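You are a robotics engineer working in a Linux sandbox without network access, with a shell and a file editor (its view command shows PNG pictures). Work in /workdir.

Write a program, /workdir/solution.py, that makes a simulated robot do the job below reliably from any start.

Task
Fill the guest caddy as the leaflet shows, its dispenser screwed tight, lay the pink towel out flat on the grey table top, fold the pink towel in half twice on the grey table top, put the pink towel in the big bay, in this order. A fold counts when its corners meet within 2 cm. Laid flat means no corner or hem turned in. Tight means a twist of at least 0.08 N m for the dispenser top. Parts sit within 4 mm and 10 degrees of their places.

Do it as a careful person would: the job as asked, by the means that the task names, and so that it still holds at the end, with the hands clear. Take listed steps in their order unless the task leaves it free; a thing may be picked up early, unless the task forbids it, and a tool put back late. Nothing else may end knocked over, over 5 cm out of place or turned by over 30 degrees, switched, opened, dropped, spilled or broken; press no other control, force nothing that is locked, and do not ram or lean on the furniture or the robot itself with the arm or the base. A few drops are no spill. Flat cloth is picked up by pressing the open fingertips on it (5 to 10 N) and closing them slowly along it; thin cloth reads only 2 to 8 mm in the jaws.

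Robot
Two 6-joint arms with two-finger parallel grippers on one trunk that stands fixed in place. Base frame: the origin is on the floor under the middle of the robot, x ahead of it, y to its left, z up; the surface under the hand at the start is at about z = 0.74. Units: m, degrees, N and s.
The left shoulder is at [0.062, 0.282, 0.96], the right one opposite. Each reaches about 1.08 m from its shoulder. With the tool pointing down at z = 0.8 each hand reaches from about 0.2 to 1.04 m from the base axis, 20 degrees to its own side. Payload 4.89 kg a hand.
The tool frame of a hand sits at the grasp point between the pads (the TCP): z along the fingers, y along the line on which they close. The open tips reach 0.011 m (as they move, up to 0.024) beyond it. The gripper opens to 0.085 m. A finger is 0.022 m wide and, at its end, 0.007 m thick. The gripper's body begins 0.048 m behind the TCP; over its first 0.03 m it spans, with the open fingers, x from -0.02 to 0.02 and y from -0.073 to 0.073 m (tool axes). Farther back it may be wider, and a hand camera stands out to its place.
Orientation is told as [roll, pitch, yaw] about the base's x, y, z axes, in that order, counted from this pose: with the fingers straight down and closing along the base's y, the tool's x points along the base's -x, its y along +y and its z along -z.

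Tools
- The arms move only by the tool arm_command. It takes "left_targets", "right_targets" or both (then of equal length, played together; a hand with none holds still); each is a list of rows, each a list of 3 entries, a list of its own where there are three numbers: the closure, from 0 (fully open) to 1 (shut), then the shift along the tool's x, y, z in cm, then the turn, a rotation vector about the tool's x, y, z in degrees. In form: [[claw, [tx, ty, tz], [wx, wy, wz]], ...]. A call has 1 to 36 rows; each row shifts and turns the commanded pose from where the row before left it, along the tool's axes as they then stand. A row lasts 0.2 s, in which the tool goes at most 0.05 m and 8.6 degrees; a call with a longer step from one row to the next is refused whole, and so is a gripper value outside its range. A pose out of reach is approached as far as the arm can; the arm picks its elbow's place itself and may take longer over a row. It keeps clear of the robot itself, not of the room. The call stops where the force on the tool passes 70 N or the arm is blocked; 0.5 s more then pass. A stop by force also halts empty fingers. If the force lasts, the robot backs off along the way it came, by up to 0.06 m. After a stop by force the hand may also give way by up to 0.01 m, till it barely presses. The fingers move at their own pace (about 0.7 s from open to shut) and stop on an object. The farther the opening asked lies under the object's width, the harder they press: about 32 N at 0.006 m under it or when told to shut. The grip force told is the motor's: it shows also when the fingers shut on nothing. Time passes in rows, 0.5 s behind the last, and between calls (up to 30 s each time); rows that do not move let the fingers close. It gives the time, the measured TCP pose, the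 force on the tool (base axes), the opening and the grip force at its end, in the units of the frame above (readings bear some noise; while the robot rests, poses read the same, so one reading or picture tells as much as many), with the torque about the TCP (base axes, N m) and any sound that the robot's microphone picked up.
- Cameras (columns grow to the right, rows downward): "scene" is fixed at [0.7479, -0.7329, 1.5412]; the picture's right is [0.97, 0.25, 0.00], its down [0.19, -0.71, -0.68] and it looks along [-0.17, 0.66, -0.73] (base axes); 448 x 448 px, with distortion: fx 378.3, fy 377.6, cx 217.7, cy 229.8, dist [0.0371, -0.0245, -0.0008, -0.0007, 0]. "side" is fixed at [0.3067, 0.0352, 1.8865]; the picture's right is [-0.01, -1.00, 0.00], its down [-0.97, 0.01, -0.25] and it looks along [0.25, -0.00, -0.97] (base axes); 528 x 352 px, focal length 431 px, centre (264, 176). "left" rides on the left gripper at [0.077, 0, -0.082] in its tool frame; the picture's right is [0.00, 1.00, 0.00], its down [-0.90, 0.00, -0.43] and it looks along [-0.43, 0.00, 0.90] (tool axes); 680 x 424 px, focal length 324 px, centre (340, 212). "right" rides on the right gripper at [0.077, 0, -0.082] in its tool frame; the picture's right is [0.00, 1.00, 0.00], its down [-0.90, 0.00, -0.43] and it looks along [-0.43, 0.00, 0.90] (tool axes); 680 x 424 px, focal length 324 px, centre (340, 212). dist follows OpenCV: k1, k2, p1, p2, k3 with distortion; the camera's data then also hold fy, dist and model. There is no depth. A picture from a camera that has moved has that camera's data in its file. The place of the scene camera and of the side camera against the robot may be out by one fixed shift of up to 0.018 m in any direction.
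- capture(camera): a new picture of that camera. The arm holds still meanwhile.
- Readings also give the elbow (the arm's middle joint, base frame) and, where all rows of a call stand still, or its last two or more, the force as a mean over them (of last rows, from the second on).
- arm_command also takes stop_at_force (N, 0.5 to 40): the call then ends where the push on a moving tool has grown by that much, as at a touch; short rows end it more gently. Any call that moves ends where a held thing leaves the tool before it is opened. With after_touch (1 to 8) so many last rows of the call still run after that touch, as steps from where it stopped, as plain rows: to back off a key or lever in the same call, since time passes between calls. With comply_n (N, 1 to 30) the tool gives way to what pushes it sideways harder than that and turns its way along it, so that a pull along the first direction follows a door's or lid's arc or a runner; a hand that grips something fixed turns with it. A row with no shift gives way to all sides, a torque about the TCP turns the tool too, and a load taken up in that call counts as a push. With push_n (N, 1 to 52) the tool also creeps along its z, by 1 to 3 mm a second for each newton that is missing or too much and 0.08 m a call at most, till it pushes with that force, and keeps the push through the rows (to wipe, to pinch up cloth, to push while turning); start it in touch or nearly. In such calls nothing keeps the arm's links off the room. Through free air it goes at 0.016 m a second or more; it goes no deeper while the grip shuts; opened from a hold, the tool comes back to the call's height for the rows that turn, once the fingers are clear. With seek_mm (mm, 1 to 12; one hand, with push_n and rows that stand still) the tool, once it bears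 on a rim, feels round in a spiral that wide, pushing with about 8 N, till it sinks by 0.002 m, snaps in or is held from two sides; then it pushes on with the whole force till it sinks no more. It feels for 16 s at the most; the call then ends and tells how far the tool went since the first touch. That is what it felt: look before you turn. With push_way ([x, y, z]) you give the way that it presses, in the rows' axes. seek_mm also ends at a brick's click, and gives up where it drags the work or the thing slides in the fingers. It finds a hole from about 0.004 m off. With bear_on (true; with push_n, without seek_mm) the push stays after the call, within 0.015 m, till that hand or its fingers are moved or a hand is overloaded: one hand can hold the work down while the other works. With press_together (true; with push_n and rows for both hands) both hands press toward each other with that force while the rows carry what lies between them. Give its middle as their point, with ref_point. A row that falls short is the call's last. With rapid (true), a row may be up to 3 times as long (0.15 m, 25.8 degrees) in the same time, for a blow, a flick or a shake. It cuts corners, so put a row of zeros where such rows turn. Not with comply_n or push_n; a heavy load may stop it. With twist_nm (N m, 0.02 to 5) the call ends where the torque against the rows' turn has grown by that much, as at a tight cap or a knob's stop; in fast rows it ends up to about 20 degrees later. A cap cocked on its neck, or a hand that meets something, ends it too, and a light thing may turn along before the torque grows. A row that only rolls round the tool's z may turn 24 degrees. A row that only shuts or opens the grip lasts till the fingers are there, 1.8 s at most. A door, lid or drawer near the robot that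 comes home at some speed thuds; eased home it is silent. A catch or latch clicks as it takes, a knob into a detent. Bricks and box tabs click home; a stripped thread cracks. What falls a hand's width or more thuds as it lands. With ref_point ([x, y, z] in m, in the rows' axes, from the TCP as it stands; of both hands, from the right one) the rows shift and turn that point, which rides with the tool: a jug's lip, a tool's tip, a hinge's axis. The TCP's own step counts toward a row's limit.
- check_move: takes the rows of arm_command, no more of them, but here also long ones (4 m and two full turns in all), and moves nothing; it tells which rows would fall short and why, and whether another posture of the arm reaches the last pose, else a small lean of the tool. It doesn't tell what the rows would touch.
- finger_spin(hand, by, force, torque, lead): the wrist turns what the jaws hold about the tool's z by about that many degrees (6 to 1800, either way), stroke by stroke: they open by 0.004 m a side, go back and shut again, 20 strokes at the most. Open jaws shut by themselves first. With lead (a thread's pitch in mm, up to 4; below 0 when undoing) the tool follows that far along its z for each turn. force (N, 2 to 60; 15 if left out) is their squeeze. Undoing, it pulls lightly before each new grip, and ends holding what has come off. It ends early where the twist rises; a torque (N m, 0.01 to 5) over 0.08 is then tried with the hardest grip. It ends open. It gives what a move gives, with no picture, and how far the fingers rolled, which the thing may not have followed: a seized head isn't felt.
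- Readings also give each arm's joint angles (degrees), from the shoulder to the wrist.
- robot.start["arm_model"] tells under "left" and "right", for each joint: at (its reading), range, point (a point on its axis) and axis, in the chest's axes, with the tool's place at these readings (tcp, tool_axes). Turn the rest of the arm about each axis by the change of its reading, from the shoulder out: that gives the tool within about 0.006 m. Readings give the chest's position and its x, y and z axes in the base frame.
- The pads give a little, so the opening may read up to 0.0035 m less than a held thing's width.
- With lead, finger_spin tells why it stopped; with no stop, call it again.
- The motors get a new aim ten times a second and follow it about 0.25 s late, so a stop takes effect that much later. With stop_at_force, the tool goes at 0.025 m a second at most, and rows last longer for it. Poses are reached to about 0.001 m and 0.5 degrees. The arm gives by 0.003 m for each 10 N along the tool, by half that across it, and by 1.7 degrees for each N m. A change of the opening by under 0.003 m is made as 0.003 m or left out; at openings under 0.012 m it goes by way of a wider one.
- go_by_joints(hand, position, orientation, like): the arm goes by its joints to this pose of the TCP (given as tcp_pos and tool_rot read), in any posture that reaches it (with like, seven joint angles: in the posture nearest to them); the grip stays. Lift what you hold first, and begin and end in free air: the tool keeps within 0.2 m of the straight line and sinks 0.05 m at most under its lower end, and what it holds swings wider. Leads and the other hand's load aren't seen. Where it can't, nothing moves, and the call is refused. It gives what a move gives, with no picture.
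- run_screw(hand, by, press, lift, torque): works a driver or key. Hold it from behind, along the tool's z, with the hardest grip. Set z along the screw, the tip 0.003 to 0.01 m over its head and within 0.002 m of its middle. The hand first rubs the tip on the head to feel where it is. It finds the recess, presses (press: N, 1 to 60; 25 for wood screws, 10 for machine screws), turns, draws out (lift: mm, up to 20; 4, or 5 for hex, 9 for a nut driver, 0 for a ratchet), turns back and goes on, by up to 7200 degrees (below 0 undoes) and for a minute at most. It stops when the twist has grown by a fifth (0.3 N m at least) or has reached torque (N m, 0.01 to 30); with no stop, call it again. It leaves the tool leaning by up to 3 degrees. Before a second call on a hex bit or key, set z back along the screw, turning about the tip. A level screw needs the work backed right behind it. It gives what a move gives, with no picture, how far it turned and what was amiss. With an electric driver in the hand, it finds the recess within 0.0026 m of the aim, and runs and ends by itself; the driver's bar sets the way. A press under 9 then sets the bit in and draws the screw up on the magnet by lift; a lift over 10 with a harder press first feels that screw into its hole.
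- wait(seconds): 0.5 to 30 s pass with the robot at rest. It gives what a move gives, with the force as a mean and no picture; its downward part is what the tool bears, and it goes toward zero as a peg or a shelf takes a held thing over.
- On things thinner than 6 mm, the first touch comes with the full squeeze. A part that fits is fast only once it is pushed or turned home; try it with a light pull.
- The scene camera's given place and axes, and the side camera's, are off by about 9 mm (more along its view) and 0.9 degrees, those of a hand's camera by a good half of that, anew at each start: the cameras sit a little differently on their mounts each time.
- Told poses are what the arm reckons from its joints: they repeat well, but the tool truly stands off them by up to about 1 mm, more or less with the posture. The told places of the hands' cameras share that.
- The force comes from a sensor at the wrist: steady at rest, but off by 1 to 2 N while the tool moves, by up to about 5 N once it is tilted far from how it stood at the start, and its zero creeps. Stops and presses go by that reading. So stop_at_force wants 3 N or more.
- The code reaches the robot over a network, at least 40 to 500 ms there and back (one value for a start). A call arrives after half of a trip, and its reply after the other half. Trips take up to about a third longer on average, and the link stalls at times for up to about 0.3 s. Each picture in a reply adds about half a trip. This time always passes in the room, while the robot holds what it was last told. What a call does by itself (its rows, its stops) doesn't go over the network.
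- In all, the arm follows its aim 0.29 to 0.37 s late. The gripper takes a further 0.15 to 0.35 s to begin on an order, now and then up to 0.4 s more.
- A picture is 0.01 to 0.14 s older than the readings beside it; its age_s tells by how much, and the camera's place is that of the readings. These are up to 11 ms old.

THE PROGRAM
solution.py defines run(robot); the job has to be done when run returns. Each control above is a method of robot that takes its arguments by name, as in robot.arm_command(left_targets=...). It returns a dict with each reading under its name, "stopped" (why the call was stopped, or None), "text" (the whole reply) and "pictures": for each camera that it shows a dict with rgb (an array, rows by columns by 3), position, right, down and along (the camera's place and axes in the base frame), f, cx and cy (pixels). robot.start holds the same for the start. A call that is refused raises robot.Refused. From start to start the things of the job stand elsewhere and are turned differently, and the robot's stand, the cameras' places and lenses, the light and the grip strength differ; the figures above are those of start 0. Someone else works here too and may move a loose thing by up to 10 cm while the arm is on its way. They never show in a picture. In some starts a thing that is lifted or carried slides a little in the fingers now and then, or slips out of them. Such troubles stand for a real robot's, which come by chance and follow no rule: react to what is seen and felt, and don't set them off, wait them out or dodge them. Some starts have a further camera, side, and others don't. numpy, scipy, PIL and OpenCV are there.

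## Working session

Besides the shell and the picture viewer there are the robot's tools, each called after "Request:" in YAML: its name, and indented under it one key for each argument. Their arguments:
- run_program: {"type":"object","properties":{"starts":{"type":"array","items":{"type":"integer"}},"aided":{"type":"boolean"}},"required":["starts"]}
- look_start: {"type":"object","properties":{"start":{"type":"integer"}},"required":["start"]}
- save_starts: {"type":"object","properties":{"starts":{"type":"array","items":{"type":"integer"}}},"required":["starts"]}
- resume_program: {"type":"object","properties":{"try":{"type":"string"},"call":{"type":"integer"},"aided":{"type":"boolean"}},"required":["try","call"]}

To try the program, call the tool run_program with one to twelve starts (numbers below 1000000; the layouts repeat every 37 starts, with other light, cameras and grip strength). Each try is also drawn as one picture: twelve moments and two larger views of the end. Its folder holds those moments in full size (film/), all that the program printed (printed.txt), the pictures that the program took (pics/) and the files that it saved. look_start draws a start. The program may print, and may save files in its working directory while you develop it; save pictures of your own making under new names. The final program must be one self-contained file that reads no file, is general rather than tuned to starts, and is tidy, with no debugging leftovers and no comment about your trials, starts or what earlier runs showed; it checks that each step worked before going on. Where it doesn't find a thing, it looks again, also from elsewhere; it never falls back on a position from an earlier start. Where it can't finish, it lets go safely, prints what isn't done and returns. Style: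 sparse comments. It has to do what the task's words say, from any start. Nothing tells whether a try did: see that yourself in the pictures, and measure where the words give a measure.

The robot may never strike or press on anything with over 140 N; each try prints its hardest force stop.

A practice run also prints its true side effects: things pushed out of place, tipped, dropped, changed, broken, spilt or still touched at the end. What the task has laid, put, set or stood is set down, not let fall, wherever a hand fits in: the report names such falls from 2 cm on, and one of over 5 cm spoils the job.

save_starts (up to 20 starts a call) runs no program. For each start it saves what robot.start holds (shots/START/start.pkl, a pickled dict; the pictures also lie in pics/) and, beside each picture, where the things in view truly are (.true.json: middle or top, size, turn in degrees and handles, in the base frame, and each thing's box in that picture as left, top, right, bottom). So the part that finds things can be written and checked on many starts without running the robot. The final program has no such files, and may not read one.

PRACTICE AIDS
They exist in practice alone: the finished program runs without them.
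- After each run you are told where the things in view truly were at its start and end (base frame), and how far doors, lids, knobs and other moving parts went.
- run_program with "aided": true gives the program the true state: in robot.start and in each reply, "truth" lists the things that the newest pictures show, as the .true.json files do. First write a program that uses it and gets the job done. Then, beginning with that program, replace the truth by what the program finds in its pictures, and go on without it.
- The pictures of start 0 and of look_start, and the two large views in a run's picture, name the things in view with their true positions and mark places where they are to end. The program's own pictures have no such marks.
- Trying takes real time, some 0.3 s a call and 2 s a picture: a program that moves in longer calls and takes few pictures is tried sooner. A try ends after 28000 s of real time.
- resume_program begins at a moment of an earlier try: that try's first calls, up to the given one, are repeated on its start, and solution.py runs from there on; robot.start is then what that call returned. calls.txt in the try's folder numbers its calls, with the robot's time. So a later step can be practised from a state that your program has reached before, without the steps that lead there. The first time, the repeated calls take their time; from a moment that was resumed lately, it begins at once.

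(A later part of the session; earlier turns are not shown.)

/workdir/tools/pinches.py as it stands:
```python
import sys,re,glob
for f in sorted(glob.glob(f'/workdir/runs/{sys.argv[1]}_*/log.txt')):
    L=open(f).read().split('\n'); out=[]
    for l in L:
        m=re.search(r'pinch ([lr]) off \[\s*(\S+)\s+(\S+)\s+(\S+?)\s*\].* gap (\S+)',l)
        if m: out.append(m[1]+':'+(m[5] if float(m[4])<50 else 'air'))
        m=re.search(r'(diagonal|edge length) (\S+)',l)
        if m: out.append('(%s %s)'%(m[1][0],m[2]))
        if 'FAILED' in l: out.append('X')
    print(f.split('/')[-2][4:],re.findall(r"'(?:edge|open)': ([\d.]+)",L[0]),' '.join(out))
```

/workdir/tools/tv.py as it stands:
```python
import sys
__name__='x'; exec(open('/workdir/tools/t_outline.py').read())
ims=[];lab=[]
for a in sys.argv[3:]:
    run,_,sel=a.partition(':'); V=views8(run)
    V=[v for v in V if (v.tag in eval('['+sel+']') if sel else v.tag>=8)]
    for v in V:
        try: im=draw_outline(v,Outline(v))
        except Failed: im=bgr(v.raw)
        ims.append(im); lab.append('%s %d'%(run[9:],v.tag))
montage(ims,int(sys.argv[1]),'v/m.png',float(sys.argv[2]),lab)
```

Request:
run_program:
  starts: [16,53,90,17,54,91,26,63,100,27,64,101]
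  aided: true

```text
start 16: the program ran to its end; ended at 243 s after 81 calls; force stops 0; side effects: none; picture: runs/011_start16/film.png
truly, at the start (base frame, m): square dispenser bottle middle [0.677, -0.445, 0.785], turned -70.0 degrees; round guest jar middle [0.439, -0.494, 0.779], turned 90.0 degrees; wooden jar lid middle [0.48, -0.404, 0.763], turned -134.0 degrees; oblong soap holder middle [0.372, -0.62, 0.751], turned -75.0 degrees; yellow guest soap middle [0.342, -0.426, 0.764], turned -107.0 degrees; dispenser top middle [0.569, -0.371, 0.774], turned 16.0 degrees; pink towel middle [0.477, -0.157, 0.76], its own corners [[0.499, -0.278, 0.744], [0.577, -0.151, 0.759], [0.609, -0.058, 0.744], [0.458, -0.243, 0.797]], 31% lying open; grey table top top [0.645, -0.1, 0.74], turned -90.0 degrees; big bay top [0.445, 0.136, 0.746], turned -90.0 degrees; caddy leaflet middle [0.743, -0.09, 0.873], turned -88.0 degrees; guest caddy middle [0.445, 0.18, 0.755], turned -90.0 degrees; guest set board middle [0.434, -0.449, 0.782], turned -90.0 degrees
truly, at the end (base frame, m): square dispenser bottle middle [0.677, -0.445, 0.785], turned -70.0 degrees; round guest jar middle [0.439, -0.532, 0.779], turned 89.0 degrees; wooden jar lid middle [0.48, -0.442, 0.763], turned -134.0 degrees; oblong soap holder middle [0.372, -0.62, 0.751], turned -75.0 degrees; yellow guest soap middle [0.342, -0.463, 0.764], turned -108.0 degrees; dispenser top middle [0.572, -0.4, 0.774], turned 8.0 degrees; pink towel middle [0.546, -0.223, 0.751], its own corners [[0.376, -0.393, 0.745], [0.609, -0.372, 0.743], [0.612, 0.005, 0.767], [0.532, -0.222, 0.743]], 44% lying open; grey table top top [0.645, -0.1, 0.74], turned -90.0 degrees; big bay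 top [0.445, 0.136, 0.746], turned -90.0 degrees; guest set board middle [0.434, -0.487, 0.782], turned -90.0 degrees; guest caddy middle [0.445, 0.18, 0.755], turned -90.0 degrees; blue t-shirt middle [0.633, -0.706, 0.772], its own corners (two of the hem, then the upper outer ends) [[0.554, -0.71, 0.741], [0.626, -0.702, 0.741], [0.682, -0.804, 0.741], [0.578, -0.629, 0.741]], the middle of its top edge [0.717, -0.729, 0.745], 21% lying open
towel: a pose is out of reach

start 53: the program ran to its end; ended at 441 s after 136 calls; force stops 0; side effects: none; picture: runs/011_start53/film.png
truly, at the start (base frame, m): square dispenser bottle middle [0.677, -0.445, 0.785], turned -70.0 degrees; round guest jar middle [0.439, -0.494, 0.779], turned 90.0 degrees; wooden jar lid middle [0.48, -0.404, 0.763], turned -134.0 degrees; oblong soap holder middle [0.372, -0.62, 0.751], turned -75.0 degrees; yellow guest soap middle [0.342, -0.426, 0.764], turned -107.0 degrees; dispenser top middle [0.569, -0.371, 0.774], turned 16.0 degrees; pink towel middle [0.477, -0.157, 0.76], its own corners [[0.499, -0.278, 0.744], [0.577, -0.151, 0.759], [0.609, -0.058, 0.744], [0.458, -0.243, 0.797]], 31% lying open; grey table top top [0.645, -0.1, 0.74], turned -90.0 degrees; big bay top [0.445, 0.136, 0.746], turned -90.0 degrees; caddy leaflet middle [0.743, -0.09, 0.873], turned -88.0 degrees; guest caddy middle [0.445, 0.18, 0.755], turned -90.0 degrees; guest set board middle [0.434, -0.449, 0.782], turned -90.0 degrees
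truly, at the end (base frame, m): square dispenser bottle middle [0.677, -0.445, 0.785], turned -70.0 degrees; round guest jar middle [0.439, -0.533, 0.779], turned 90.0 degrees; wooden jar lid middle [0.48, -0.444, 0.763], turned -134.0 degrees; oblong soap holder middle [0.372, -0.62, 0.751], turned -75.0 degrees; yellow guest soap middle [0.342, -0.464, 0.764], turned -108.0 degrees; dispenser top middle [0.567, -0.411, 0.774], turned 44.0 degrees; pink towel middle [0.487, -0.186, 0.744], its own corners [[0.351, -0.394, 0.743], [0.605, -0.374, 0.743], [0.621, 0.016, 0.743], [0.4, 0.011, 0.743]], 97% lying open; grey table top top [0.645, -0.1, 0.74], turned -90.0 degrees; big bay top [0.445, 0.136, 0.746], turned -90.0 degrees; caddy leaflet middle [0.751, -0.089, 0.873], turned -87.0 degrees; guest set board middle [0.434, -0.489, 0.782], turned -90.0 degrees; guest caddy middle [0.445, 0.18, 0.755], turned -90.0 degrees; blue t-shirt middle [0.633, -0.706, 0.772], its own corners (two of the hem, then the upper outer ends) [[0.554, -0.71, 0.741], [0.626, -0.702, 0.741], [0.682, -0.804, 0.741], [0.578, -0.629, 0.741]], the middle of its top edge [0.717, -0.729, 0.745], 21% lying open
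towel: the towel was lost or caught (stopped in row 9 (left hand): the held thing left the tool; the commanded pose is now the measured one)
towel: no diagonal was found

start 90: the program ran to its end; ended at 334 s after 110 calls; force stops 0; side effects: none; picture: runs/011_start90/film.png
truly, at the start (base frame, m): square dispenser bottle middle [0.677, -0.445, 0.785], turned -70.0 degrees; round guest jar middle [0.439, -0.494, 0.779], turned 90.0 degrees; wooden jar lid middle [0.48, -0.404, 0.763], turned -134.0 degrees; oblong soap holder middle [0.372, -0.62, 0.751], turned -75.0 degrees; yellow guest soap middle [0.342, -0.426, 0.764], turned -107.0 degrees; dispenser top middle [0.569, -0.371, 0.774], turned 16.0 degrees; pink towel middle [0.477, -0.157, 0.76], its own corners [[0.499, -0.278, 0.744], [0.577, -0.151, 0.759], [0.609, -0.058, 0.744], [0.458, -0.243, 0.797]], 31% lying open; grey table top top [0.645, -0.1, 0.74], turned -90.0 degrees; big bay top [0.445, 0.136, 0.746], turned -90.0 degrees; guest set board middle [0.434, -0.449, 0.782], turned -90.0 degrees; guest caddy middle [0.445, 0.18, 0.755], turned -90.0 degrees; blue t-shirt middle [0.633, -0.706, 0.772], its own corners (two of the hem, then the upper outer ends) [[0.554, -0.71, 0.741], [0.626, -0.702, 0.741], [0.682, -0.804, 0.741], [0.578, -0.629, 0.741]], the middle of its top edge [0.717, -0.729, 0.745], 21% lying open
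truly, at the end (base frame, m): square dispenser bottle middle [0.677, -0.445, 0.785], turned -70.0 degrees; round guest jar middle [0.44, -0.532, 0.779], turned 90.0 degrees; wooden jar lid middle [0.48, -0.443, 0.763], turned -134.0 degrees; oblong soap holder middle [0.372, -0.62, 0.751], turned -75.0 degrees; yellow guest soap middle [0.343, -0.465, 0.764], turned -107.0 degrees; dispenser top middle [0.567, -0.408, 0.774], turned 47.0 degrees; pink towel middle [0.496, -0.203, 0.745], its own corners [[0.551, -0.38, 0.744], [0.378, -0.419, 0.752], [0.352, -0.012, 0.744], [0.612, 0.011, 0.743]], 90% lying open; grey table top top [0.645, -0.1, 0.74], turned -90.0 degrees; big bay top [0.445, 0.138, 0.746], turned -90.0 degrees; guest set board middle [0.435, -0.488, 0.782], turned -90.0 degrees; guest caddy middle [0.445, 0.182, 0.755], turned -90.0 degrees; caddy leaflet middle [0.743, -0.09, 0.873], turned -88.0 degrees; blue t-shirt middle [0.633, -0.706, 0.772], its own corners (two of the hem, then the upper outer ends) [[0.554, -0.71, 0.741], [0.626, -0.702, 0.741], [0.682, -0.804, 0.741], [0.578, -0.629, 0.741]], the middle of its top edge [0.717, -0.729, 0.745], 21% lying open
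towel: the towel was lost or caught (stopped in row 5 (left hand): the held thing left the tool; the commanded pose is now the measured one)
towel: no diagonal was found

start 17: the program ran to its end; ended at 497 s after 161 calls; force stops 0; side effects: none; picture: runs/011_start17/film.png
truly, at the start (base frame, m): square dispenser bottle middle [0.724, -0.418, 0.765], turned -95.0 degrees; round guest jar middle [0.5, -0.495, 0.779], turned 90.0 degrees; wooden jar lid middle [0.505, -0.405, 0.763], turned 90.0 degrees; oblong soap holder middle [0.47, -0.654, 0.751], turned 77.0 degrees; yellow guest soap middle [0.37, -0.403, 0.764], turned -51.0 degrees; dispenser top middle [0.696, -0.515, 0.754], turned -3.0 degrees; pink towel middle [0.528, -0.225, 0.759], its own corners [[0.567, -0.34, 0.745], [0.612, -0.237, 0.751], [0.643, -0.104, 0.743], [0.534, -0.307, 0.8]], 30% lying open; grey table top top [0.695, -0.1, 0.74], turned -90.0 degrees; big bay top [0.495, 0.136, 0.746], turned -90.0 degrees; guest caddy middle [0.495, 0.18, 0.755], turned -90.0 degrees; guest set board middle [0.495, -0.45, 0.782], turned -90.0 degrees; blue t-shirt middle [0.683, -0.706, 0.772], its own corners (two of the hem, then the upper outer ends) [[0.604, -0.71, 0.741], [0.676, -0.702, 0.741], [0.732, -0.804, 0.741], [0.628, -0.629, 0.741]], the middle of its top edge [0.767, -0.729, 0.745], 21% lying open
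truly, at the end (base frame, m): square dispenser bottle middle [0.724, -0.418, 0.765], turned -95.0 degrees; round guest jar middle [0.499, -0.533, 0.779], turned 90.0 degrees; wooden jar lid middle [0.504, -0.443, 0.763], turned 90.0 degrees; oblong soap holder middle [0.47, -0.654, 0.751], turned 77.0 degrees; yellow guest soap middle [0.369, -0.441, 0.764], turned -52.0 degrees; dispenser top middle [0.688, -0.526, 0.751], turned -24.0 degrees; pink towel middle [0.486, -0.176, 0.75], its own corners [[0.608, -0.33, 0.743], [0.626, -0.3, 0.755], [0.501, -0.07, 0.743], [0.461, 0.037, 0.743]], 50% lying open; grey table top top [0.695, -0.1, 0.74], turned -90.0 degrees; big bay top [0.495, 0.136, 0.746], turned -90.0 degrees; guest set board middle [0.494, -0.488, 0.782], turned -90.0 degrees; guest caddy middle [0.495, 0.18, 0.755], turned -90.0 degrees; caddy leaflet middle [0.882, -0.068, 0.873], turned -95.0 degrees; blue t-shirt middle [0.683, -0.706, 0.772], its own corners (two of the hem, then the upper outer ends) [[0.604, -0.71, 0.741], [0.676, -0.702, 0.741], [0.732, -0.804, 0.741], [0.628, -0.629, 0.741]], the middle of its top edge [0.767, -0.729, 0.745], 21% lying open
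towel: no diagonal was found
towel: no diagonal was found
towel: no diagonal was found

start 54: the program ran to its end; ended at 371 s after 124 calls; force stops 1, the hardest at 70 N; side effects: none; picture: runs/011_start54/film.png
truly, at the start (base frame, m): square dispenser bottle middle [0.724, -0.418, 0.765], turned -95.0 degrees; round guest jar middle [0.5, -0.495, 0.779], turned 90.0 degrees; wooden jar lid middle [0.505, -0.405, 0.763], turned 90.0 degrees; oblong soap holder middle [0.47, -0.654, 0.751], turned 77.0 degrees; yellow guest soap middle [0.37, -0.403, 0.764], turned -51.0 degrees; dispenser top middle [0.696, -0.515, 0.754], turned -3.0 degrees; pink towel middle [0.528, -0.225, 0.759], its own corners [[0.567, -0.34, 0.745], [0.612, -0.237, 0.751], [0.643, -0.104, 0.743], [0.534, -0.307, 0.8]], 30% lying open; grey table top top [0.695, -0.1, 0.74], turned -90.0 degrees; big bay top [0.495, 0.136, 0.746], turned -90.0 degrees; caddy leaflet middle [0.882, -0.068, 0.873], turned -95.0 degrees; guest caddy middle [0.495, 0.18, 0.755], turned -90.0 degrees; guest set board middle [0.495, -0.45, 0.782], turned -90.0 degrees
truly, at the end (base frame, m): square dispenser bottle middle [0.726, -0.42, 0.765], turned -94.0 degrees; round guest jar middle [0.499, -0.532, 0.779], turned 90.0 degrees; wooden jar lid middle [0.46, -0.446, 0.763], turned 80.0 degrees; oblong soap holder middle [0.47, -0.654, 0.751], turned 77.0 degrees; yellow guest soap middle [0.37, -0.44, 0.764], turned -52.0 degrees; dispenser top middle [0.69, -0.527, 0.752], turned -26.0 degrees; pink towel middle [0.452, -0.194, 0.755], its own corners [[0.461, -0.393, 0.743], [0.497, -0.375, 0.747], [0.511, -0.019, 0.749], [0.544, -0.044, 0.745]], 35% lying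 open; grey table top top [0.695, -0.1, 0.74], turned -90.0 degrees; big bay top [0.495, 0.137, 0.746], turned -90.0 degrees; guest set board middle [0.494, -0.488, 0.782], turned -90.0 degrees; guest caddy middle [0.495, 0.181, 0.755], turned -90.0 degrees; blue t-shirt middle [0.683, -0.706, 0.772], its own corners (two of the hem, then the upper outer ends) [[0.604, -0.71, 0.741], [0.676, -0.702, 0.741], [0.732, -0.804, 0.741], [0.628, -0.629, 0.741]], the middle of its top edge [0.767, -0.729, 0.745], 21% lying open
towel: the towel was lost or caught (stopped in row 1 (right hand): the force on the tool passed its limit at 70 N (the readings are from after the stop); the commanded pose is now the measured one)
towel: no diagonal was found

start 91: the program ran to its end; ended at 376 s after 129 calls; force stops 0; side effects: none; picture: runs/011_start91/film.png
truly, at the start (base frame, m): square dispenser bottle middle [0.724, -0.418, 0.765], turned -95.0 degrees; round guest jar middle [0.5, -0.495, 0.779], turned 90.0 degrees; wooden jar lid middle [0.505, -0.405, 0.763], turned 90.0 degrees; oblong soap holder middle [0.47, -0.654, 0.751], turned 77.0 degrees; yellow guest soap middle [0.37, -0.403, 0.764], turned -51.0 degrees; dispenser top middle [0.696, -0.515, 0.754], turned -3.0 degrees; pink towel middle [0.528, -0.225, 0.759], its own corners [[0.567, -0.34, 0.745], [0.612, -0.237, 0.751], [0.643, -0.104, 0.743], [0.534, -0.307, 0.8]], 30% lying open; grey table top top [0.695, -0.1, 0.74], turned -90.0 degrees; big bay top [0.495, 0.136, 0.746], turned -90.0 degrees; guest caddy middle [0.495, 0.18, 0.755], turned -90.0 degrees; caddy leaflet middle [0.882, -0.068, 0.873], turned -95.0 degrees; guest set board middle [0.495, -0.45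, 0.782], turned -90.0 degrees
truly, at the end (base frame, m): square dispenser bottle middle [0.724, -0.418, 0.765], turned -95.0 degrees; round guest jar middle [0.5, -0.532, 0.779], turned 90.0 degrees; wooden jar lid middle [0.504, -0.443, 0.763], turned 90.0 degrees; oblong soap holder middle [0.47, -0.654, 0.751], turned 77.0 degrees; yellow guest soap middle [0.37, -0.441, 0.764], turned -51.0 degrees; dispenser top middle [0.685, -0.521, 0.755], turned 48.0 degrees; pink towel middle [0.558, -0.18, 0.745], its own corners [[0.69, -0.384, 0.743], [0.494, -0.384, 0.743], [0.448, 0.027, 0.744], [0.693, 0.02, 0.746]], 87% lying open; grey table top top [0.695, -0.1, 0.74], turned -90.0 degrees; big bay top [0.495, 0.136, 0.746], turned -90.0 degrees; guest set board middle [0.495, -0.488, 0.782], turned -90.0 degrees; caddy leaflet middle [0.882, -0.068, 0.873], turned -95.0 degrees; guest caddy middle [0.495, 0.18, 0.755], turned -90.0 degrees; blue t-shirt middle [0.683, -0.706, 0.772], its own corners (two of the hem, then the upper outer ends) [[0.604, -0.71, 0.741], [0.676, -0.702, 0.741], [0.732, -0.804, 0.741], [0.628, -0.629, 0.741]], the middle of its top edge [0.767, -0.729, 0.745], 21% lying open
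towel: no diagonal was found

start 26: the program ran to its end; ended at 282 s after 87 calls; force stops 1, the hardest at 74 N; side effects: none; picture: runs/011_start26/film.png
truly, at the start (base frame, m): square dispenser bottle middle [0.329, -0.481, 0.794], turned 95.0 degrees; round guest jar middle [0.45, -0.495, 0.779], turned 90.0 degrees; wooden jar lid middle [0.464, -0.409, 0.763], turned -39.0 degrees; oblong soap holder middle [0.407, -0.654, 0.751], turned 2.0 degrees; yellow guest soap middle [0.583, -0.377, 0.764], turned -152.0 degrees; dispenser top middle [0.597, -0.57, 0.756], turned -4.0 degrees; pink towel middle [0.416, -0.178, 0.761], its own corners [[0.434, -0.3, 0.746], [0.493, -0.201, 0.75], [0.553, -0.082, 0.743], [0.395, -0.265, 0.799]], 30% lying open; grey table top top [0.645, -0.1, 0.74], turned -90.0 degrees; big bay top [0.445, 0.136, 0.746], turned -90.0 degrees; caddy leaflet middle [0.764, -0.096, 0.873], turned -85.0 degrees; guest caddy middle [0.445, 0.18, 0.755], turned -90.0 degrees; guest set board middle [0.445, -0.45, 0.782], turned -90.0 degrees
truly, at the end (base frame, m): square dispenser bottle middle [0.328, -0.52, 0.794], turned 94.0 degrees; round guest jar middle [0.449, -0.534, 0.779], turned 90.0 degrees; wooden jar lid middle [0.464, -0.448, 0.763], turned -40.0 degrees; oblong soap holder middle [0.407, -0.654, 0.751], turned 2.0 degrees; yellow guest soap middle [0.579, -0.419, 0.764], turned -152.0 degrees; dispenser top middle [0.597, -0.57, 0.756], turned -3.0 degrees; pink towel middle [0.465, -0.179, 0.746], its own corners [[0.397, -0.396, 0.743], [0.605, -0.375, 0.746], [0.573, 0.037, 0.749], [0.362, 0.006, 0.743]], 83% lying open; grey table top top [0.645, -0.1, 0.74], turned -90.0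 degrees; big bay top [0.445, 0.136, 0.746], turned -90.0 degrees; guest set board middle [0.445, -0.489, 0.782], turned -90.0 degrees; guest caddy middle [0.445, 0.18, 0.755], turned -90.0 degrees; caddy leaflet middle [0.764, -0.096, 0.873], turned -85.0 degrees; blue t-shirt middle [0.633, -0.706, 0.772], its own corners (two of the hem, then the upper outer ends) [[0.554, -0.71, 0.741], [0.626, -0.702, 0.741], [0.682, -0.804, 0.741], [0.578, -0.629, 0.741]], the middle of its top edge [0.717, -0.729, 0.745], 21% lying open
towel: the towel was lost or caught (stopped in row 3 (left hand): the held thing left the tool; the commanded pose is now the measured one)
towel: no diagonal was found
towel: the towel was lost or caught (stopped in row 19 (right hand): the force on the tool passed its limit at 74 N (the readings are from after the stop); the commanded pose is now the measured one)

start 63: the program ran to its end; ended at 296 s after 90 calls; force stops 0; side effects: none; picture: runs/011_start63/film.png
truly, at the start (base frame, m): square dispenser bottle middle [0.329, -0.481, 0.794], turned 95.0 degrees; round guest jar middle [0.45, -0.495, 0.779], turned 90.0 degrees; wooden jar lid middle [0.464, -0.409, 0.763], turned -39.0 degrees; oblong soap holder middle [0.407, -0.654, 0.751], turned 2.0 degrees; yellow guest soap middle [0.583, -0.377, 0.764], turned -152.0 degrees; dispenser top middle [0.597, -0.57, 0.756], turned -4.0 degrees; pink towel middle [0.416, -0.178, 0.761], its own corners [[0.434, -0.3, 0.746], [0.493, -0.201, 0.75], [0.553, -0.082, 0.743], [0.395, -0.265, 0.799]], 30% lying open; grey table top top [0.645, -0.1, 0.74], turned -90.0 degrees; big bay top [0.445, 0.136, 0.746], turned -90.0 degrees; guest caddy middle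 [0.445, 0.18, 0.755], turned -90.0 degrees; caddy leaflet middle [0.764, -0.096, 0.873], turned -85.0 degrees
truly, at the end (base frame, m): square dispenser bottle middle [0.329, -0.519, 0.794], turned 90.0 degrees; round guest jar middle [0.449, -0.54, 0.779], turned 87.0 degrees; wooden jar lid middle [0.468, -0.455, 0.763], turned -42.0 degrees; oblong soap holder middle [0.407, -0.654, 0.751], turned 2.0 degrees; yellow guest soap middle [0.582, -0.404, 0.775], turned 176.0 degrees; dispenser top middle [0.595, -0.585, 0.755], turned 18.0 degrees; pink towel middle [0.465, -0.182, 0.745], its own corners [[0.605, -0.382, 0.743], [0.335, -0.387, 0.745], [0.413, 0.014, 0.743], [0.573, 0.034, 0.743]], 86% lying open; grey table top top [0.645, -0.1, 0.74], turned -90.0 degrees; big bay top [0.445, 0.136, 0.746], turned -90.0 degrees; guest set board middle [0.447, -0.496, 0.782], turned -94.0 degrees; guest caddy middle [0.445, 0.18, 0.755], turned -90.0 degrees; caddy leaflet middle [0.764, -0.096, 0.873], turned -85.0 degrees; blue t-shirt middle [0.633, -0.706, 0.772], its own corners (two of the hem, then the upper outer ends) [[0.554, -0.71, 0.741], [0.626, -0.702, 0.741], [0.682, -0.804, 0.741], [0.578, -0.631, 0.741]], the middle of its top edge [0.717, -0.729, 0.745], 21% lying open

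start 100: the program ran to its end; ended at 333 s after 102 calls; force stops 2, the hardest at 76 N; side effects: none; picture: runs/011_start100/film.png
truly, at the start (base frame, m): square dispenser bottle middle [0.329, -0.481, 0.794], turned 95.0 degrees; round guest jar middle [0.45, -0.495, 0.779], turned 90.0 degrees; wooden jar lid middle [0.464, -0.409, 0.763], turned -39.0 degrees; oblong soap holder middle [0.407, -0.654, 0.751], turned 2.0 degrees; yellow guest soap middle [0.583, -0.377, 0.764], turned -152.0 degrees; dispenser top middle [0.597, -0.57, 0.756], turned -4.0 degrees; pink towel middle [0.416, -0.178, 0.761], its own corners [[0.434, -0.3, 0.746], [0.493, -0.201, 0.75], [0.553, -0.082, 0.743], [0.395, -0.265, 0.799]], 30% lying open; grey table top top [0.645, -0.1, 0.74], turned -90.0 degrees; big bay top [0.445, 0.136, 0.746], turned -90.0 degrees; caddy leaflet middle [0.764, -0.096, 0.873], turned -85.0 degrees; guest set board middle [0.445, -0.45, 0.782], turned -90.0 degrees; guest caddy middle [0.445, 0.18, 0.755], turned -90.0 degrees
truly, at the end (base frame, m): square dispenser bottle middle [0.329, -0.518, 0.794], turned 94.0 degrees; round guest jar middle [0.45, -0.532, 0.779], turned 90.0 degrees; wooden jar lid middle [0.464, -0.447, 0.763], turned -39.0 degrees; oblong soap holder middle [0.407, -0.654, 0.751], turned 2.0 degrees; yellow guest soap middle [0.584, -0.417, 0.764], turned -155.0 degrees; dispenser top middle [0.597, -0.57, 0.756], turned -4.0 degrees; pink towel middle [0.509, -0.16, 0.75], its own corners [[0.366, -0.33, 0.743], [0.455, -0.249, 0.755], [0.475, -0.062, 0.748], [0.497, 0.037, 0.745]], 58% lying open; grey table top top [0.645, -0.1, 0.74], turned -90.0 degrees; big bay top [0.445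, 0.136, 0.746], turned -90.0 degrees; guest set board middle [0.445, -0.488, 0.782], turned -90.0 degrees; caddy leaflet middle [0.764, -0.096, 0.873], turned -85.0 degrees; guest caddy middle [0.445, 0.18, 0.755], turned -90.0 degrees; blue t-shirt middle [0.633, -0.706, 0.772], its own corners (two of the hem, then the upper outer ends) [[0.554, -0.71, 0.741], [0.626, -0.702, 0.741], [0.682, -0.804, 0.741], [0.578, -0.629, 0.741]], the middle of its top edge [0.717, -0.729, 0.745], 21% lying open
towel: the towel was lost or caught (stopped in row 19 (right hand): the force on the tool passed its limit at 70 N (the readings are from after the stop); the commanded pose is now the measured one)
towel: the towel was lost or caught (stopped in row 3 (right hand): the held thing left the tool; the commanded pose is now the measured one)
towel: the arms would meet
towel: the towel was lost or caught (stopped in row 19 (right hand): the force on the tool passed its limit at 76 N (the readings are from after the stop); the commanded pose is now the measured one)

start 27: the program ran to its end; ended at 551 s after 175 calls; force stops 0; side effects: none; picture: runs/011_start27/film.png
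truly, at the start (base frame, m): square dispenser bottle middle [0.615, -0.616, 0.768], turned -84.0 degrees; round guest jar middle [0.527, -0.498, 0.779], turned 93.0 degrees; wooden jar lid middle [0.528, -0.408, 0.763], turned 93.0 degrees; oblong soap holder middle [0.649, -0.349, 0.758], turned 30.0 degrees; yellow guest soap middle [0.344, -0.408, 0.761], turned -9.0 degrees; dispenser top middle [0.692, -0.511, 0.762], turned -54.0 degrees; pink towel middle [0.513, -0.234, 0.759], its own corners [[0.543, -0.357, 0.746], [0.634, -0.242, 0.743], [0.63, -0.112, 0.746], [0.504, -0.318, 0.795]], 33% lying open; grey table top top [0.695, -0.1, 0.74], turned -90.0 degrees; big bay top [0.495, 0.136, 0.746], turned -90.0 degrees; caddy leaflet middle [0.864, -0.122, 0.873], turned -96.0 degrees; guest caddy middle [0.495, 0.18, 0.755], turned -90.0 degrees; guest set board middle [0.52, -0.453, 0.782], turned -87.0 degrees
truly, at the end (base frame, m): square dispenser bottle middle [0.613, -0.621, 0.768], turned -87.0 degrees; round guest jar middle [0.523, -0.536, 0.779], turned 90.0 degrees; wooden jar lid middle [0.528, -0.446, 0.763], turned 90.0 degrees; oblong soap holder middle [0.659, -0.398, 0.759], turned 22.0 degrees; yellow guest soap middle [0.341, -0.435, 0.761], turned -15.0 degrees; dispenser top middle [0.692, -0.511, 0.762], turned -54.0 degrees; pink towel middle [0.472, -0.178, 0.751], its own corners [[0.517, -0.069, 0.743], [0.489, 0.038, 0.746], [0.629, -0.305, 0.745], [0.494, -0.301, 0.761]], 50% lying open; grey table top top [0.695, -0.1, 0.74], turned -90.0 degrees; big bay top [0.495, 0.137, 0.746], turned -90.0 degrees; guest set board middle [0.518, -0.491, 0.782], turned -90.0 degrees; guest caddy middle [0.495, 0.181, 0.755],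 turned -90.0 degrees; caddy leaflet middle [0.864, -0.122, 0.873], turned -96.0 degrees
towel: the arms would meet
towel: no diagonal was found
towel: no diagonal was found

start 64: the program ran to its end; ended at 585 s after 173 calls; force stops 0; side effects: none; picture: runs/011_start64/film.png
truly, at the start (base frame, m): square dispenser bottle middle [0.615, -0.616, 0.768], turned -84.0 degrees; round guest jar middle [0.527, -0.498, 0.779], turned 93.0 degrees; wooden jar lid middle [0.528, -0.408, 0.763], turned 93.0 degrees; oblong soap holder middle [0.649, -0.349, 0.758], turned 30.0 degrees; yellow guest soap middle [0.344, -0.408, 0.761], turned -9.0 degrees; dispenser top middle [0.692, -0.511, 0.762], turned -54.0 degrees; pink towel middle [0.513, -0.234, 0.759], its own corners [[0.543, -0.357, 0.746], [0.634, -0.242, 0.743], [0.63, -0.112, 0.746], [0.504, -0.318, 0.795]], 33% lying open; grey table top top [0.695, -0.1, 0.74], turned -90.0 degrees; big bay top [0.495, 0.136, 0.746], turned -90.0 degrees; guest set board middle [0.52, -0.453, 0.782], turned -87.0 degrees; caddy leaflet middle [0.864, -0.122, 0.873], turned -96.0 degrees; guest caddy middle [0.495, 0.18, 0.755], turned -90.0 degrees
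truly, at the end (base frame, m): square dispenser bottle middle [0.614, -0.62, 0.768], turned -86.0 degrees; round guest jar middle [0.522, -0.533, 0.779], turned 90.0 degrees; wooden jar lid middle [0.527, -0.444, 0.763], turned 90.0 degrees; oblong soap holder middle [0.646, -0.366, 0.756], turned 42.0 degrees; yellow guest soap middle [0.34, -0.432, 0.761], turned -15.0 degrees; dispenser top middle [0.692, -0.511, 0.762], turned -54.0 degrees; pink towel middle [0.549, -0.194, 0.745], its own corners [[0.407, 0.011, 0.743], [0.678, 0.008, 0.745], [0.674, -0.389, 0.756], [0.423, -0.4, 0.746]], 97% lying open; grey table top top [0.695, -0.1, 0.74], turned -90.0 degrees; big bay top [0.495, 0.137, 0.746], turned -90.0 degrees; guest set board middle [0.517, -0.489, 0.782], turned -90.0 degrees; caddy leaflet middle [0.864, -0.122, 0.873], turned -96.0 degrees; guest caddy middle [0.495, 0.181, 0.755], turned -90.0 degrees; blue t-shirt middle [0.682, -0.708, 0.771], its own corners (two of the hem, then the upper outer ends) [[0.603, -0.713, 0.741], [0.676, -0.703, 0.741], [0.732, -0.804, 0.741], [0.626, -0.641, 0.741]], the middle of its top edge [0.767, -0.728, 0.745], 20% lying open
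towel: no diagonal was found
towel: the towel was lost or caught (stopped in row 11 (right hand): the held thing left the tool; the commanded pose is now the measured one)
towel: no diagonal was found

start 101: the program ran to its end; ended at 464 s after 138 calls; force stops 0; side effects: none; picture: runs/011_start101/film.png
truly, at the start (base frame, m): square dispenser bottle middle [0.615, -0.616, 0.768], turned -84.0 degrees; round guest jar middle [0.527, -0.498, 0.779], turned 93.0 degrees; wooden jar lid middle [0.528, -0.408, 0.763], turned 93.0 degrees; oblong soap holder middle [0.649, -0.349, 0.758], turned 30.0 degrees; yellow guest soap middle [0.344, -0.408, 0.761], turned -9.0 degrees; dispenser top middle [0.692, -0.511, 0.762], turned -54.0 degrees; pink towel middle [0.513, -0.234, 0.759], its own corners [[0.543, -0.357, 0.746], [0.634, -0.242, 0.743], [0.63, -0.112, 0.746], [0.504, -0.318, 0.795]], 33% lying open; grey table top top [0.695, -0.1, 0.74], turned -90.0 degrees; big bay top [0.495, 0.136, 0.746], turned -90.0 degrees; guest caddy middle [0.495, 0.18, 0.755], turned -90.0 degrees; guest set board middle [0.52, -0.453, 0.782], turned -87.0 degrees; caddy leaflet middle [0.864, -0.122, 0.873], turned -96.0 degrees
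truly, at the end (base frame, m): square dispenser bottle middle [0.613, -0.622, 0.768], turned -87.0 degrees; round guest jar middle [0.522, -0.535, 0.779], turned 89.0 degrees; wooden jar lid middle [0.568, -0.453, 0.763], turned 85.0 degrees; oblong soap holder middle [0.693, -0.408, 0.757], turned -9.0 degrees; yellow guest soap middle [0.341, -0.433, 0.761], turned -15.0 degrees; dispenser top middle [0.692, -0.511, 0.762], turned -54.0 degrees; pink towel middle [0.541, -0.181, 0.743], its own corners [[0.403, -0.387, 0.743], [0.674, -0.381, 0.743], [0.675, 0.02, 0.743], [0.408, 0.026, 0.743]], 100% lying open; grey table top top [0.695, -0.1, 0.74], turned -90.0 degrees; big bay top [0.498, 0.143, 0.746], turned -90.0 degrees; guest set board middle [0.517, -0.491, 0.782], turned -90.0 degrees; caddy leaflet middle [0.864, -0.122, 0.873], turned -96.0 degrees; guest caddy middle [0.498, 0.187, 0.755], turned -90.0 degrees; blue t-shirt middle [0.682, -0.709, 0.771], its own corners (two of the hem, then the upper outer ends) [[0.602, -0.715, 0.741], [0.675, -0.703, 0.741], [0.732, -0.804, 0.741], [0.625, -0.643, 0.741]], the middle of its top edge [0.767, -0.728, 0.745], 20% lying open
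towel: no diagonal was found
towel: no diagonal was found
```

```bash
cd /workdir; python tools/pinches.py 011; grep -v "carry\|pic " runs/011_start101/log.txt | cut -c1-230 | head -80
```

```text
start100 ['0', '0.042'] l:0.0 l:5.9 r:5.6 (d 0.479) r:5.6 (e 0.372) X l:6.5 r:6.5 X l:8.5 X l:5.9 r:7.9 (d 0.426) r:5.9 (e 0.413) X
start101 ['0.005', '0.056'] l:5.1 r:8.7 (d 0.364) l:6.5 (d 0.336) r:5.1 (d 0.415) (d was) X l:6.1 r:5.5 (e 0.403) l:8.4 r:7.2 (d 0.310) l:6.5 (d 0.364) r:7.6 (d 0.340) (d was) X l:6.1 r:4.0 (d 0.433) r:4.4 (e 0.341)
start16 ['0', '0.042'] l:2.7 r:6.8 (d 0.478) r:3.0 (e 0.361) l:3.0 r:2.7 (d 0.481) r:6.1 (e 0.350) l:3.0 r:6.8 (e 0.383) X
start17 ['0.005', '0.056'] l:0.0 l:6.3 r:10.1 (d 0.333) l:8.8 (d 0.338) r:7.6 (d 0.341) (d was) X l:14.7 r:8.4 (e 0.396) l:8.0 r:7.6 (d 0.357) l:7.1 (d 0.341) r:6.7 (d 0.355) (d was) X l:8.0 r:8.8 (d 0.338) l:8.8 (d 0.362) r:8.8 (d 0.395) (d was) X
start26 ['0.014', '0.055'] l:3.9 X l:3.9 r:8.6 (d 0.321) l:8.2 (d 0.337) r:7.4 (d 0.335) (d was) X l:5.9 r:6.2 (e 0.405) X l:7.4 r:4.3 (e 0.394)
start27 ['0.009', '0.045'] l:0.0 l:3.7 r:0.0 r:6.5 (d 0.435) r:6.8 (e 0.356) l:8.4 r:8.1 (d 0.388) l:8.7 (d 0.329) X l:8.1 r:8.4 (d 0.306) l:5.3 (d 0.369) r:5.9 (d 0.353) (d was) X l:8.7 r:8.4 (d 0.383) l:8.1 (d 0.362) r:7.1 (d 0.392) (d was) X
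start53 ['0.009', '0.045'] l:0.0 l:4.3 X l:0.4 l:5.9 r:4.3 (d 0.447) r:4.3 (e 0.350) l:6.2 r:8.6 (d 0.322) l:4.7 (d 0.333) r:8.6 (d 0.328) (d was) X l:4.3 r:0.0 r:3.9 (d 0.451) r:4.3 (e 0.357)
start54 ['0', '0.042'] l:0.0 l:5.5 r:0.0 r:5.3 (d 0.441) r:5.5 (e 0.368) l:5.3 r:4.3 (d 0.477) X l:6.5 r:4.1 (d 0.395) l:7.9 (d 0.375) r:6.5 (d 0.357) (d was) X l:6.0 r:10.8 (e 0.406)
start63 ['0.005', '0.056'] l:5.2 r:7.2 (d 0.339) l:4.8 (d 0.440) r:0.0 r:6.0 (e 0.339) l:6.0 r:4.4 (e 0.378) l:4.4 r:4.4 (e 0.379) l:7.6 r:4.4 (e 0.388)
start64 ['0.014', '0.055'] l:0.0 l:6.0 r:13.1 (d 0.303) l:9.7 (d 0.292) r:9.7 (d 0.309) (d was) X l:11.3 r:5.5 (d 0.331) l:7.6 (d 0.411) r:4.8 X l:6.0 r:7.6 (d 0.392) l:7.6 (d 0.376) r:6.4 (d 0.415) (d was) X l:6.9 r:6.9 (d 0.465) r:5.5 (e 0.353)
start90 ['0.014', '0.055'] l:5.4 X l:6.8 r:8.5 (d 0.417) l:10.9 (d 0.414) r:7.1 (d 0.370) (d was) X l:7.1 r:6.8 (d 0.428) r:0.0 r:0.0 r:5.4 (e 0.343) l:6.8 r:0.0
start91 ['0.009', '0.045'] l:0.0 l:3.6 r:0.0 r:6.9 (d 0.378) l:0.0 l:5.6 (d 0.377) r:8.3 (d 0.384) (d was) X l:6.3 r:7.3 (d 0.459) r:0.0 r:3.6 (e 0.348) l:7.3 r:5.9 (e 0.386) l:6.3 r:6.9 (e 0.382)
   0 101 {'edge': 0.005, 'open': 0.056, 'open1': 0.052, 'rounds': 4, 'arch': 0.6, 'f1': 'along', 'f2': 'along', 'open2': 0.06, 'f3': 'long', 'open3': 0.083, 'press3': 14}
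  14 survey [0.495,0.18,0.74] -0.219 0.874 [0.52,-0.453,0.74] 0.788 [0.766,-0.11,0.74] [[-2.5, -3.6, 14.6], [2.3, -2.3, -1.4]]
  26 nudge r [0.517,-0.394,0.756] yaw 90 F [0.6,7.4,3.2] gap 85.1 
  26 zone 0.315 0.744 0.040 [0.53,-0.182,0.74] 0.039
  31   T [[0.547,-0.401,0.746],[0.637,-0.244,0.743],[0.63,-0.112,0.746],[0.503,-0.325,0.784]] 0.370 0.792 sides [0.181,0.132,0.251,0.096]
  31   O [0.525,-0.23] -28.9 [0.213,0.305] area 0.382 whole  [0.547,-0.406]:1.1 [0.64,-0.244]:0.8 [0.631,-0.113]:0.7 [0.463,-0.132]:1.0 [0.384,-0.26]:0.8
  47 pinch l off [ 0.3 -0.7 -4. ] yaw -54 F [-0.2,0.5,6.9] gap 5.1 
  57   T [[0.579,-0.182,0.746],[0.488,-0.165,0.754],[0.538,0.084,0.971],[0.63,0.047,0.776]] 0.280 0.996 sides [0.093,0.334,0.219,0.237]
  57   O [0.552,-0.018] 5.2 [0.194,0.329] area 0.416 cut  [0.489,-0.162]:2.3 [0.58,-0.182]:1.1
  69 pinch r off [0.3 0.3 3.7] yaw -11 F [-0.9,-0.2,7.4] gap 8.7 
  76 stretch l [0.68,0.001,1.035] yaw -0 F [1.2,-2.4,-0.6] gap 3.6 
  76 stretch r [0.678,-0.364,1.033] yaw 0 F [0.6,1.7,-1.0] gap 7.2 
  76 diagonal 0.364
  99   T [[0.52,-0.452,0.933],[0.533,-0.44,0.764],[0.46,-0.269,0.743],[0.607,-0.372,0.771]] 0.170 1.013 sides [0.17,0.187,0.182,0.201]
  99   O [0.51,-0.38] -9.8 [0.21,0.199] area 0.247 cut  [0.615,-0.396]:1.4 [0.46,-0.269]:0.6 [0.416,-0.303]:1.5
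 115 pinch l off [-0.2 -1.1  0.5] yaw -9 F [1.1,-0.2,7.1] gap 6.5 
 124 stretch l [0.68,-0.014,1.032] yaw -0 F [0.3,-3.2,0.1] gap 2.9 
 124 stretch r [0.679,-0.351,1.034] yaw -0 F [-0.3,2.5,-0.5] gap 7.2 
 124 diagonal 0.336
 147   T [[0.516,-0.202,0.752],[0.449,-0.075,0.743],[0.483,0.119,0.99],[0.578,0.127,0.842]] 0.310 1.006 sides [0.144,0.316,0.176,0.347]
 147   O [0.512,-0.029] 0.3 [0.162,0.343] area 0.367 cut  [0.518,-0.202]:0.6 [0.574,-0.175]:2.1
 162 pinch r off [ 1.3  0.7 -3.2] yaw -19 F [-0.3,1.1,6.9] gap 5.1 
 171 stretch l [0.68,0.026,1.035] yaw -0 F [0.1,-1.8,0.3] gap 2.5 
 171 stretch r [0.679,-0.389,1.032] yaw -0 F [0.0,0.7,-0.8] gap 4.7 
 171 diagonal 0.415
 177 FAILED no diagonal was found
 192   T [[0.579,-0.266,0.75],[0.638,-0.3,0.743],[0.432,0.039,0.761],[0.553,-0.071,0.744]] 0.500 0.784 sides [0.068,0.397,0.164,0.197]
 192   O [0.472,-0.162] 20.6 [0.213,0.434] area 0.526 whole  [0.51,-0.378]:1.0 [0.64,-0.302]:0.8 [0.554,-0.071]:0.8 [0.428,0.052]:1.9 [0.389,0.031]:1.9
 211 pinch l off [ 0.4  1.2 -1.8] yaw -59 F [-0.4,0.2,7.2] gap 6.1 
 211 pinch r off [ 0.2 -0.1 -2. ] yaw 121 F [0.8,0.3,6.6] gap 5.5 
 218 stretch l [0.345,0.02,1.062] yaw -90 F [0.3,-0.2,-0.4] gap 3.2 
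 218 stretch r [0.345,-0.383,1.062] yaw 90 F [-0.2,-0.2,-0.5] gap 5.1 
 218 edge length 0.403
 218   Tp [[0.333,-0.377,0.812],[0.351,-0.399,1.019],[0.339,0.012,0.997],[0.396,-0.156,0.971]] 0.200 1.061 sides [0.209,0.412,0.179,0.279]
 232   T [[0.421,-0.39,0.744],[0.641,-0.374,0.752],[0.597,0.003,0.743],[0.71,-0.169,0.746]] 0.600 0.783 sides [0.221,0.38,0.206,0.364]
 232   O [0.574,-0.198] -14.7 [0.249,0.453] area 0.623 whole  [0.417,-0.393]:0.8 [0.713,-0.17]:0.9 [0.652,0.018]:0.9 [0.599,0.004]:0.9
 244 pinch l off [-0.2 -1.   2.5] yaw -28 F [-0.3,-0.6,7.0] gap 8.4 
 255   T [[0.469,-0.129,0.743],[0.573,-0.158,0.743],[0.487,0.051,0.981],[0.568,0.118,0.834]] 0.240 1.009 sides [0.108,0.328,0.181,0.281]
 255   O [0.512,-0.005] -3.0 [0.146,0.305] area 0.337 cut  [0.435,-0.098]:2.5 [0.575,-0.159]:0.9
 267 pinch r off [-0.1  0.6  2.2] yaw 16 F [-0.2,-0.2,6.8] gap 7.2 
 272 stretch l [0.68,-0.027,1.035] yaw -0 F [1.1,-0.4,0.2] gap 7.2 
 272 stretch r [0.68,-0.337,1.031] yaw 0 F [-0.1,-0.4,-0.6] gap 6.8 
 272 diagonal 0.310
 296   T [[0.57,-0.486,0.876],[0.543,-0.45,0.964],[0.584,-0.315,0.743],[0.484,-0.264,0.744]] 0.340 1.008 sides [0.099,0.262,0.112,0.272]
 296   O [0.542,-0.355] -2.7 [0.229,0.286] area 0.462 cut  [0.486,-0.207]:2.3
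 311 pinch l off [ 0.6 -1.4 -3.8] yaw 11 F [0.8,-1.8,6.7] gap 6.5 
 320 stretch l [0.678,0.0,1.03] yaw 0 F [0.6,-1.9,-1.3] gap 6.5 
 320 stretch r [0.678,-0.364,1.034] yaw -0 F [-0.6,0.7,-0.4] gap 6.8 
 320 diagonal 0.364
 343   T [[0.461,-0.041,0.745],[0.507,-0.126,0.743],[0.637,0.09,0.847],[0.503,0.069,0.984]] 0.260 1.013 sides [0.097,0.273,0.193,0.266]
 343   O [0.501,0.027] -20.4 [0.21,0.348] area 0.346 cut  [0.499,-0.158]:2.7 [0.544,-0.162]:0.8
 353 pinch r off [-0.1  0.6 -1.6] yaw 39 F [-0.4,1.3,6.6] gap 7.6 
 359 stretch l [0.68,-0.012,1.034] yaw 0 F [0.7,-0.7,-0.8] gap 4.7 
 359 stretch r [0.681,-0.352,1.031] yaw 0 F [-0.3,0.9,-0.5] gap 6.8 
 359 diagonal 0.340
 365 FAILED no diagonal was found
 380   T [[0.531,-0.338,0.743],[0.528,-0.327,0.769],[0.611,-0.034,0.743],[0.39,-0.024,0.743]] 0.520 0.782 sides [0.028,0.306,0.221,0.344]
 380   O [0.482,-0.17] -1.7 [0.251,0.379] area 0.542 cut  [0.495,-0.363]:0.8 [0.606,-0.311]:1.7 [0.613,-0.033]:0.5
 396 pinch l off [-0.6 -0.3 -4.1] yaw -61 F [0.7,-0.4,6.7] gap 6.1 
 406   T [[0.476,-0.21,0.743],[0.7,-0.05,0.743],[0.53,0.071,0.982],[0.454,0.08,0.771]] 0.430 0.995 sides [0.275,0.317,0.224,0.292]
 406   O [0.551,-0.028] 8.3 [0.272,0.334] area 0.563 cut  [0.477,-0.21]:0.4
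 417 pinch r off [ 1.1  0.6 -4.4] yaw -12 F [0.9,0.9,7.2] gap 4.0 
 425 stretch l [0.68,0.034,1.034] yaw 0 F [-0.2,-1.6,-1.3] gap 3.6 
 425 stretch r [0.679,-0.399,1.031] yaw -0 F [-0.1,1.8,-0.5] gap 4.0 
 425 diagonal 0.433
 437   T [[0.417,-0.402,0.743],[0.623,-0.269,0.743],[0.429,0.04,0.766],[0.569,-0.087,0.749]] 0.590 0.779 sides [0.245,0.366,0.19,0.35]
 437   O [0.532,-0.167] -0.8 [0.184,0.46] area 0.409 cut  [0.624,-0.269]:0.5 [0.572,-0.084]:0.7
 448 pinch r off [-0.5  0.8 -4.4] yaw 79 F [-2.4,2.2,6.8] gap 4.4 
 454 stretch l [0.345,-0.011,1.064] yaw -45 F [1.2,0.1,-0.8] gap 3.6 
 454 stretch r [0.345,-0.352,1.062] yaw 45 F [-0.5,0.0,-0.7] gap 4.4 
 454 edge length 0.341
 454   Tp [[0.313,-0.388,0.814],[0.348,-0.358,1.028],[0.349,-0.009,1.034],[0.344,0.02,0.814]] 0.210 1.049 sides [0.219,0.349,0.222,0.409]
 460 END the towel could not be laid flat
```

```bash
cd /workdir; python tools/tv.py 4 0.55 011_start101
```

```text
(no output)
```

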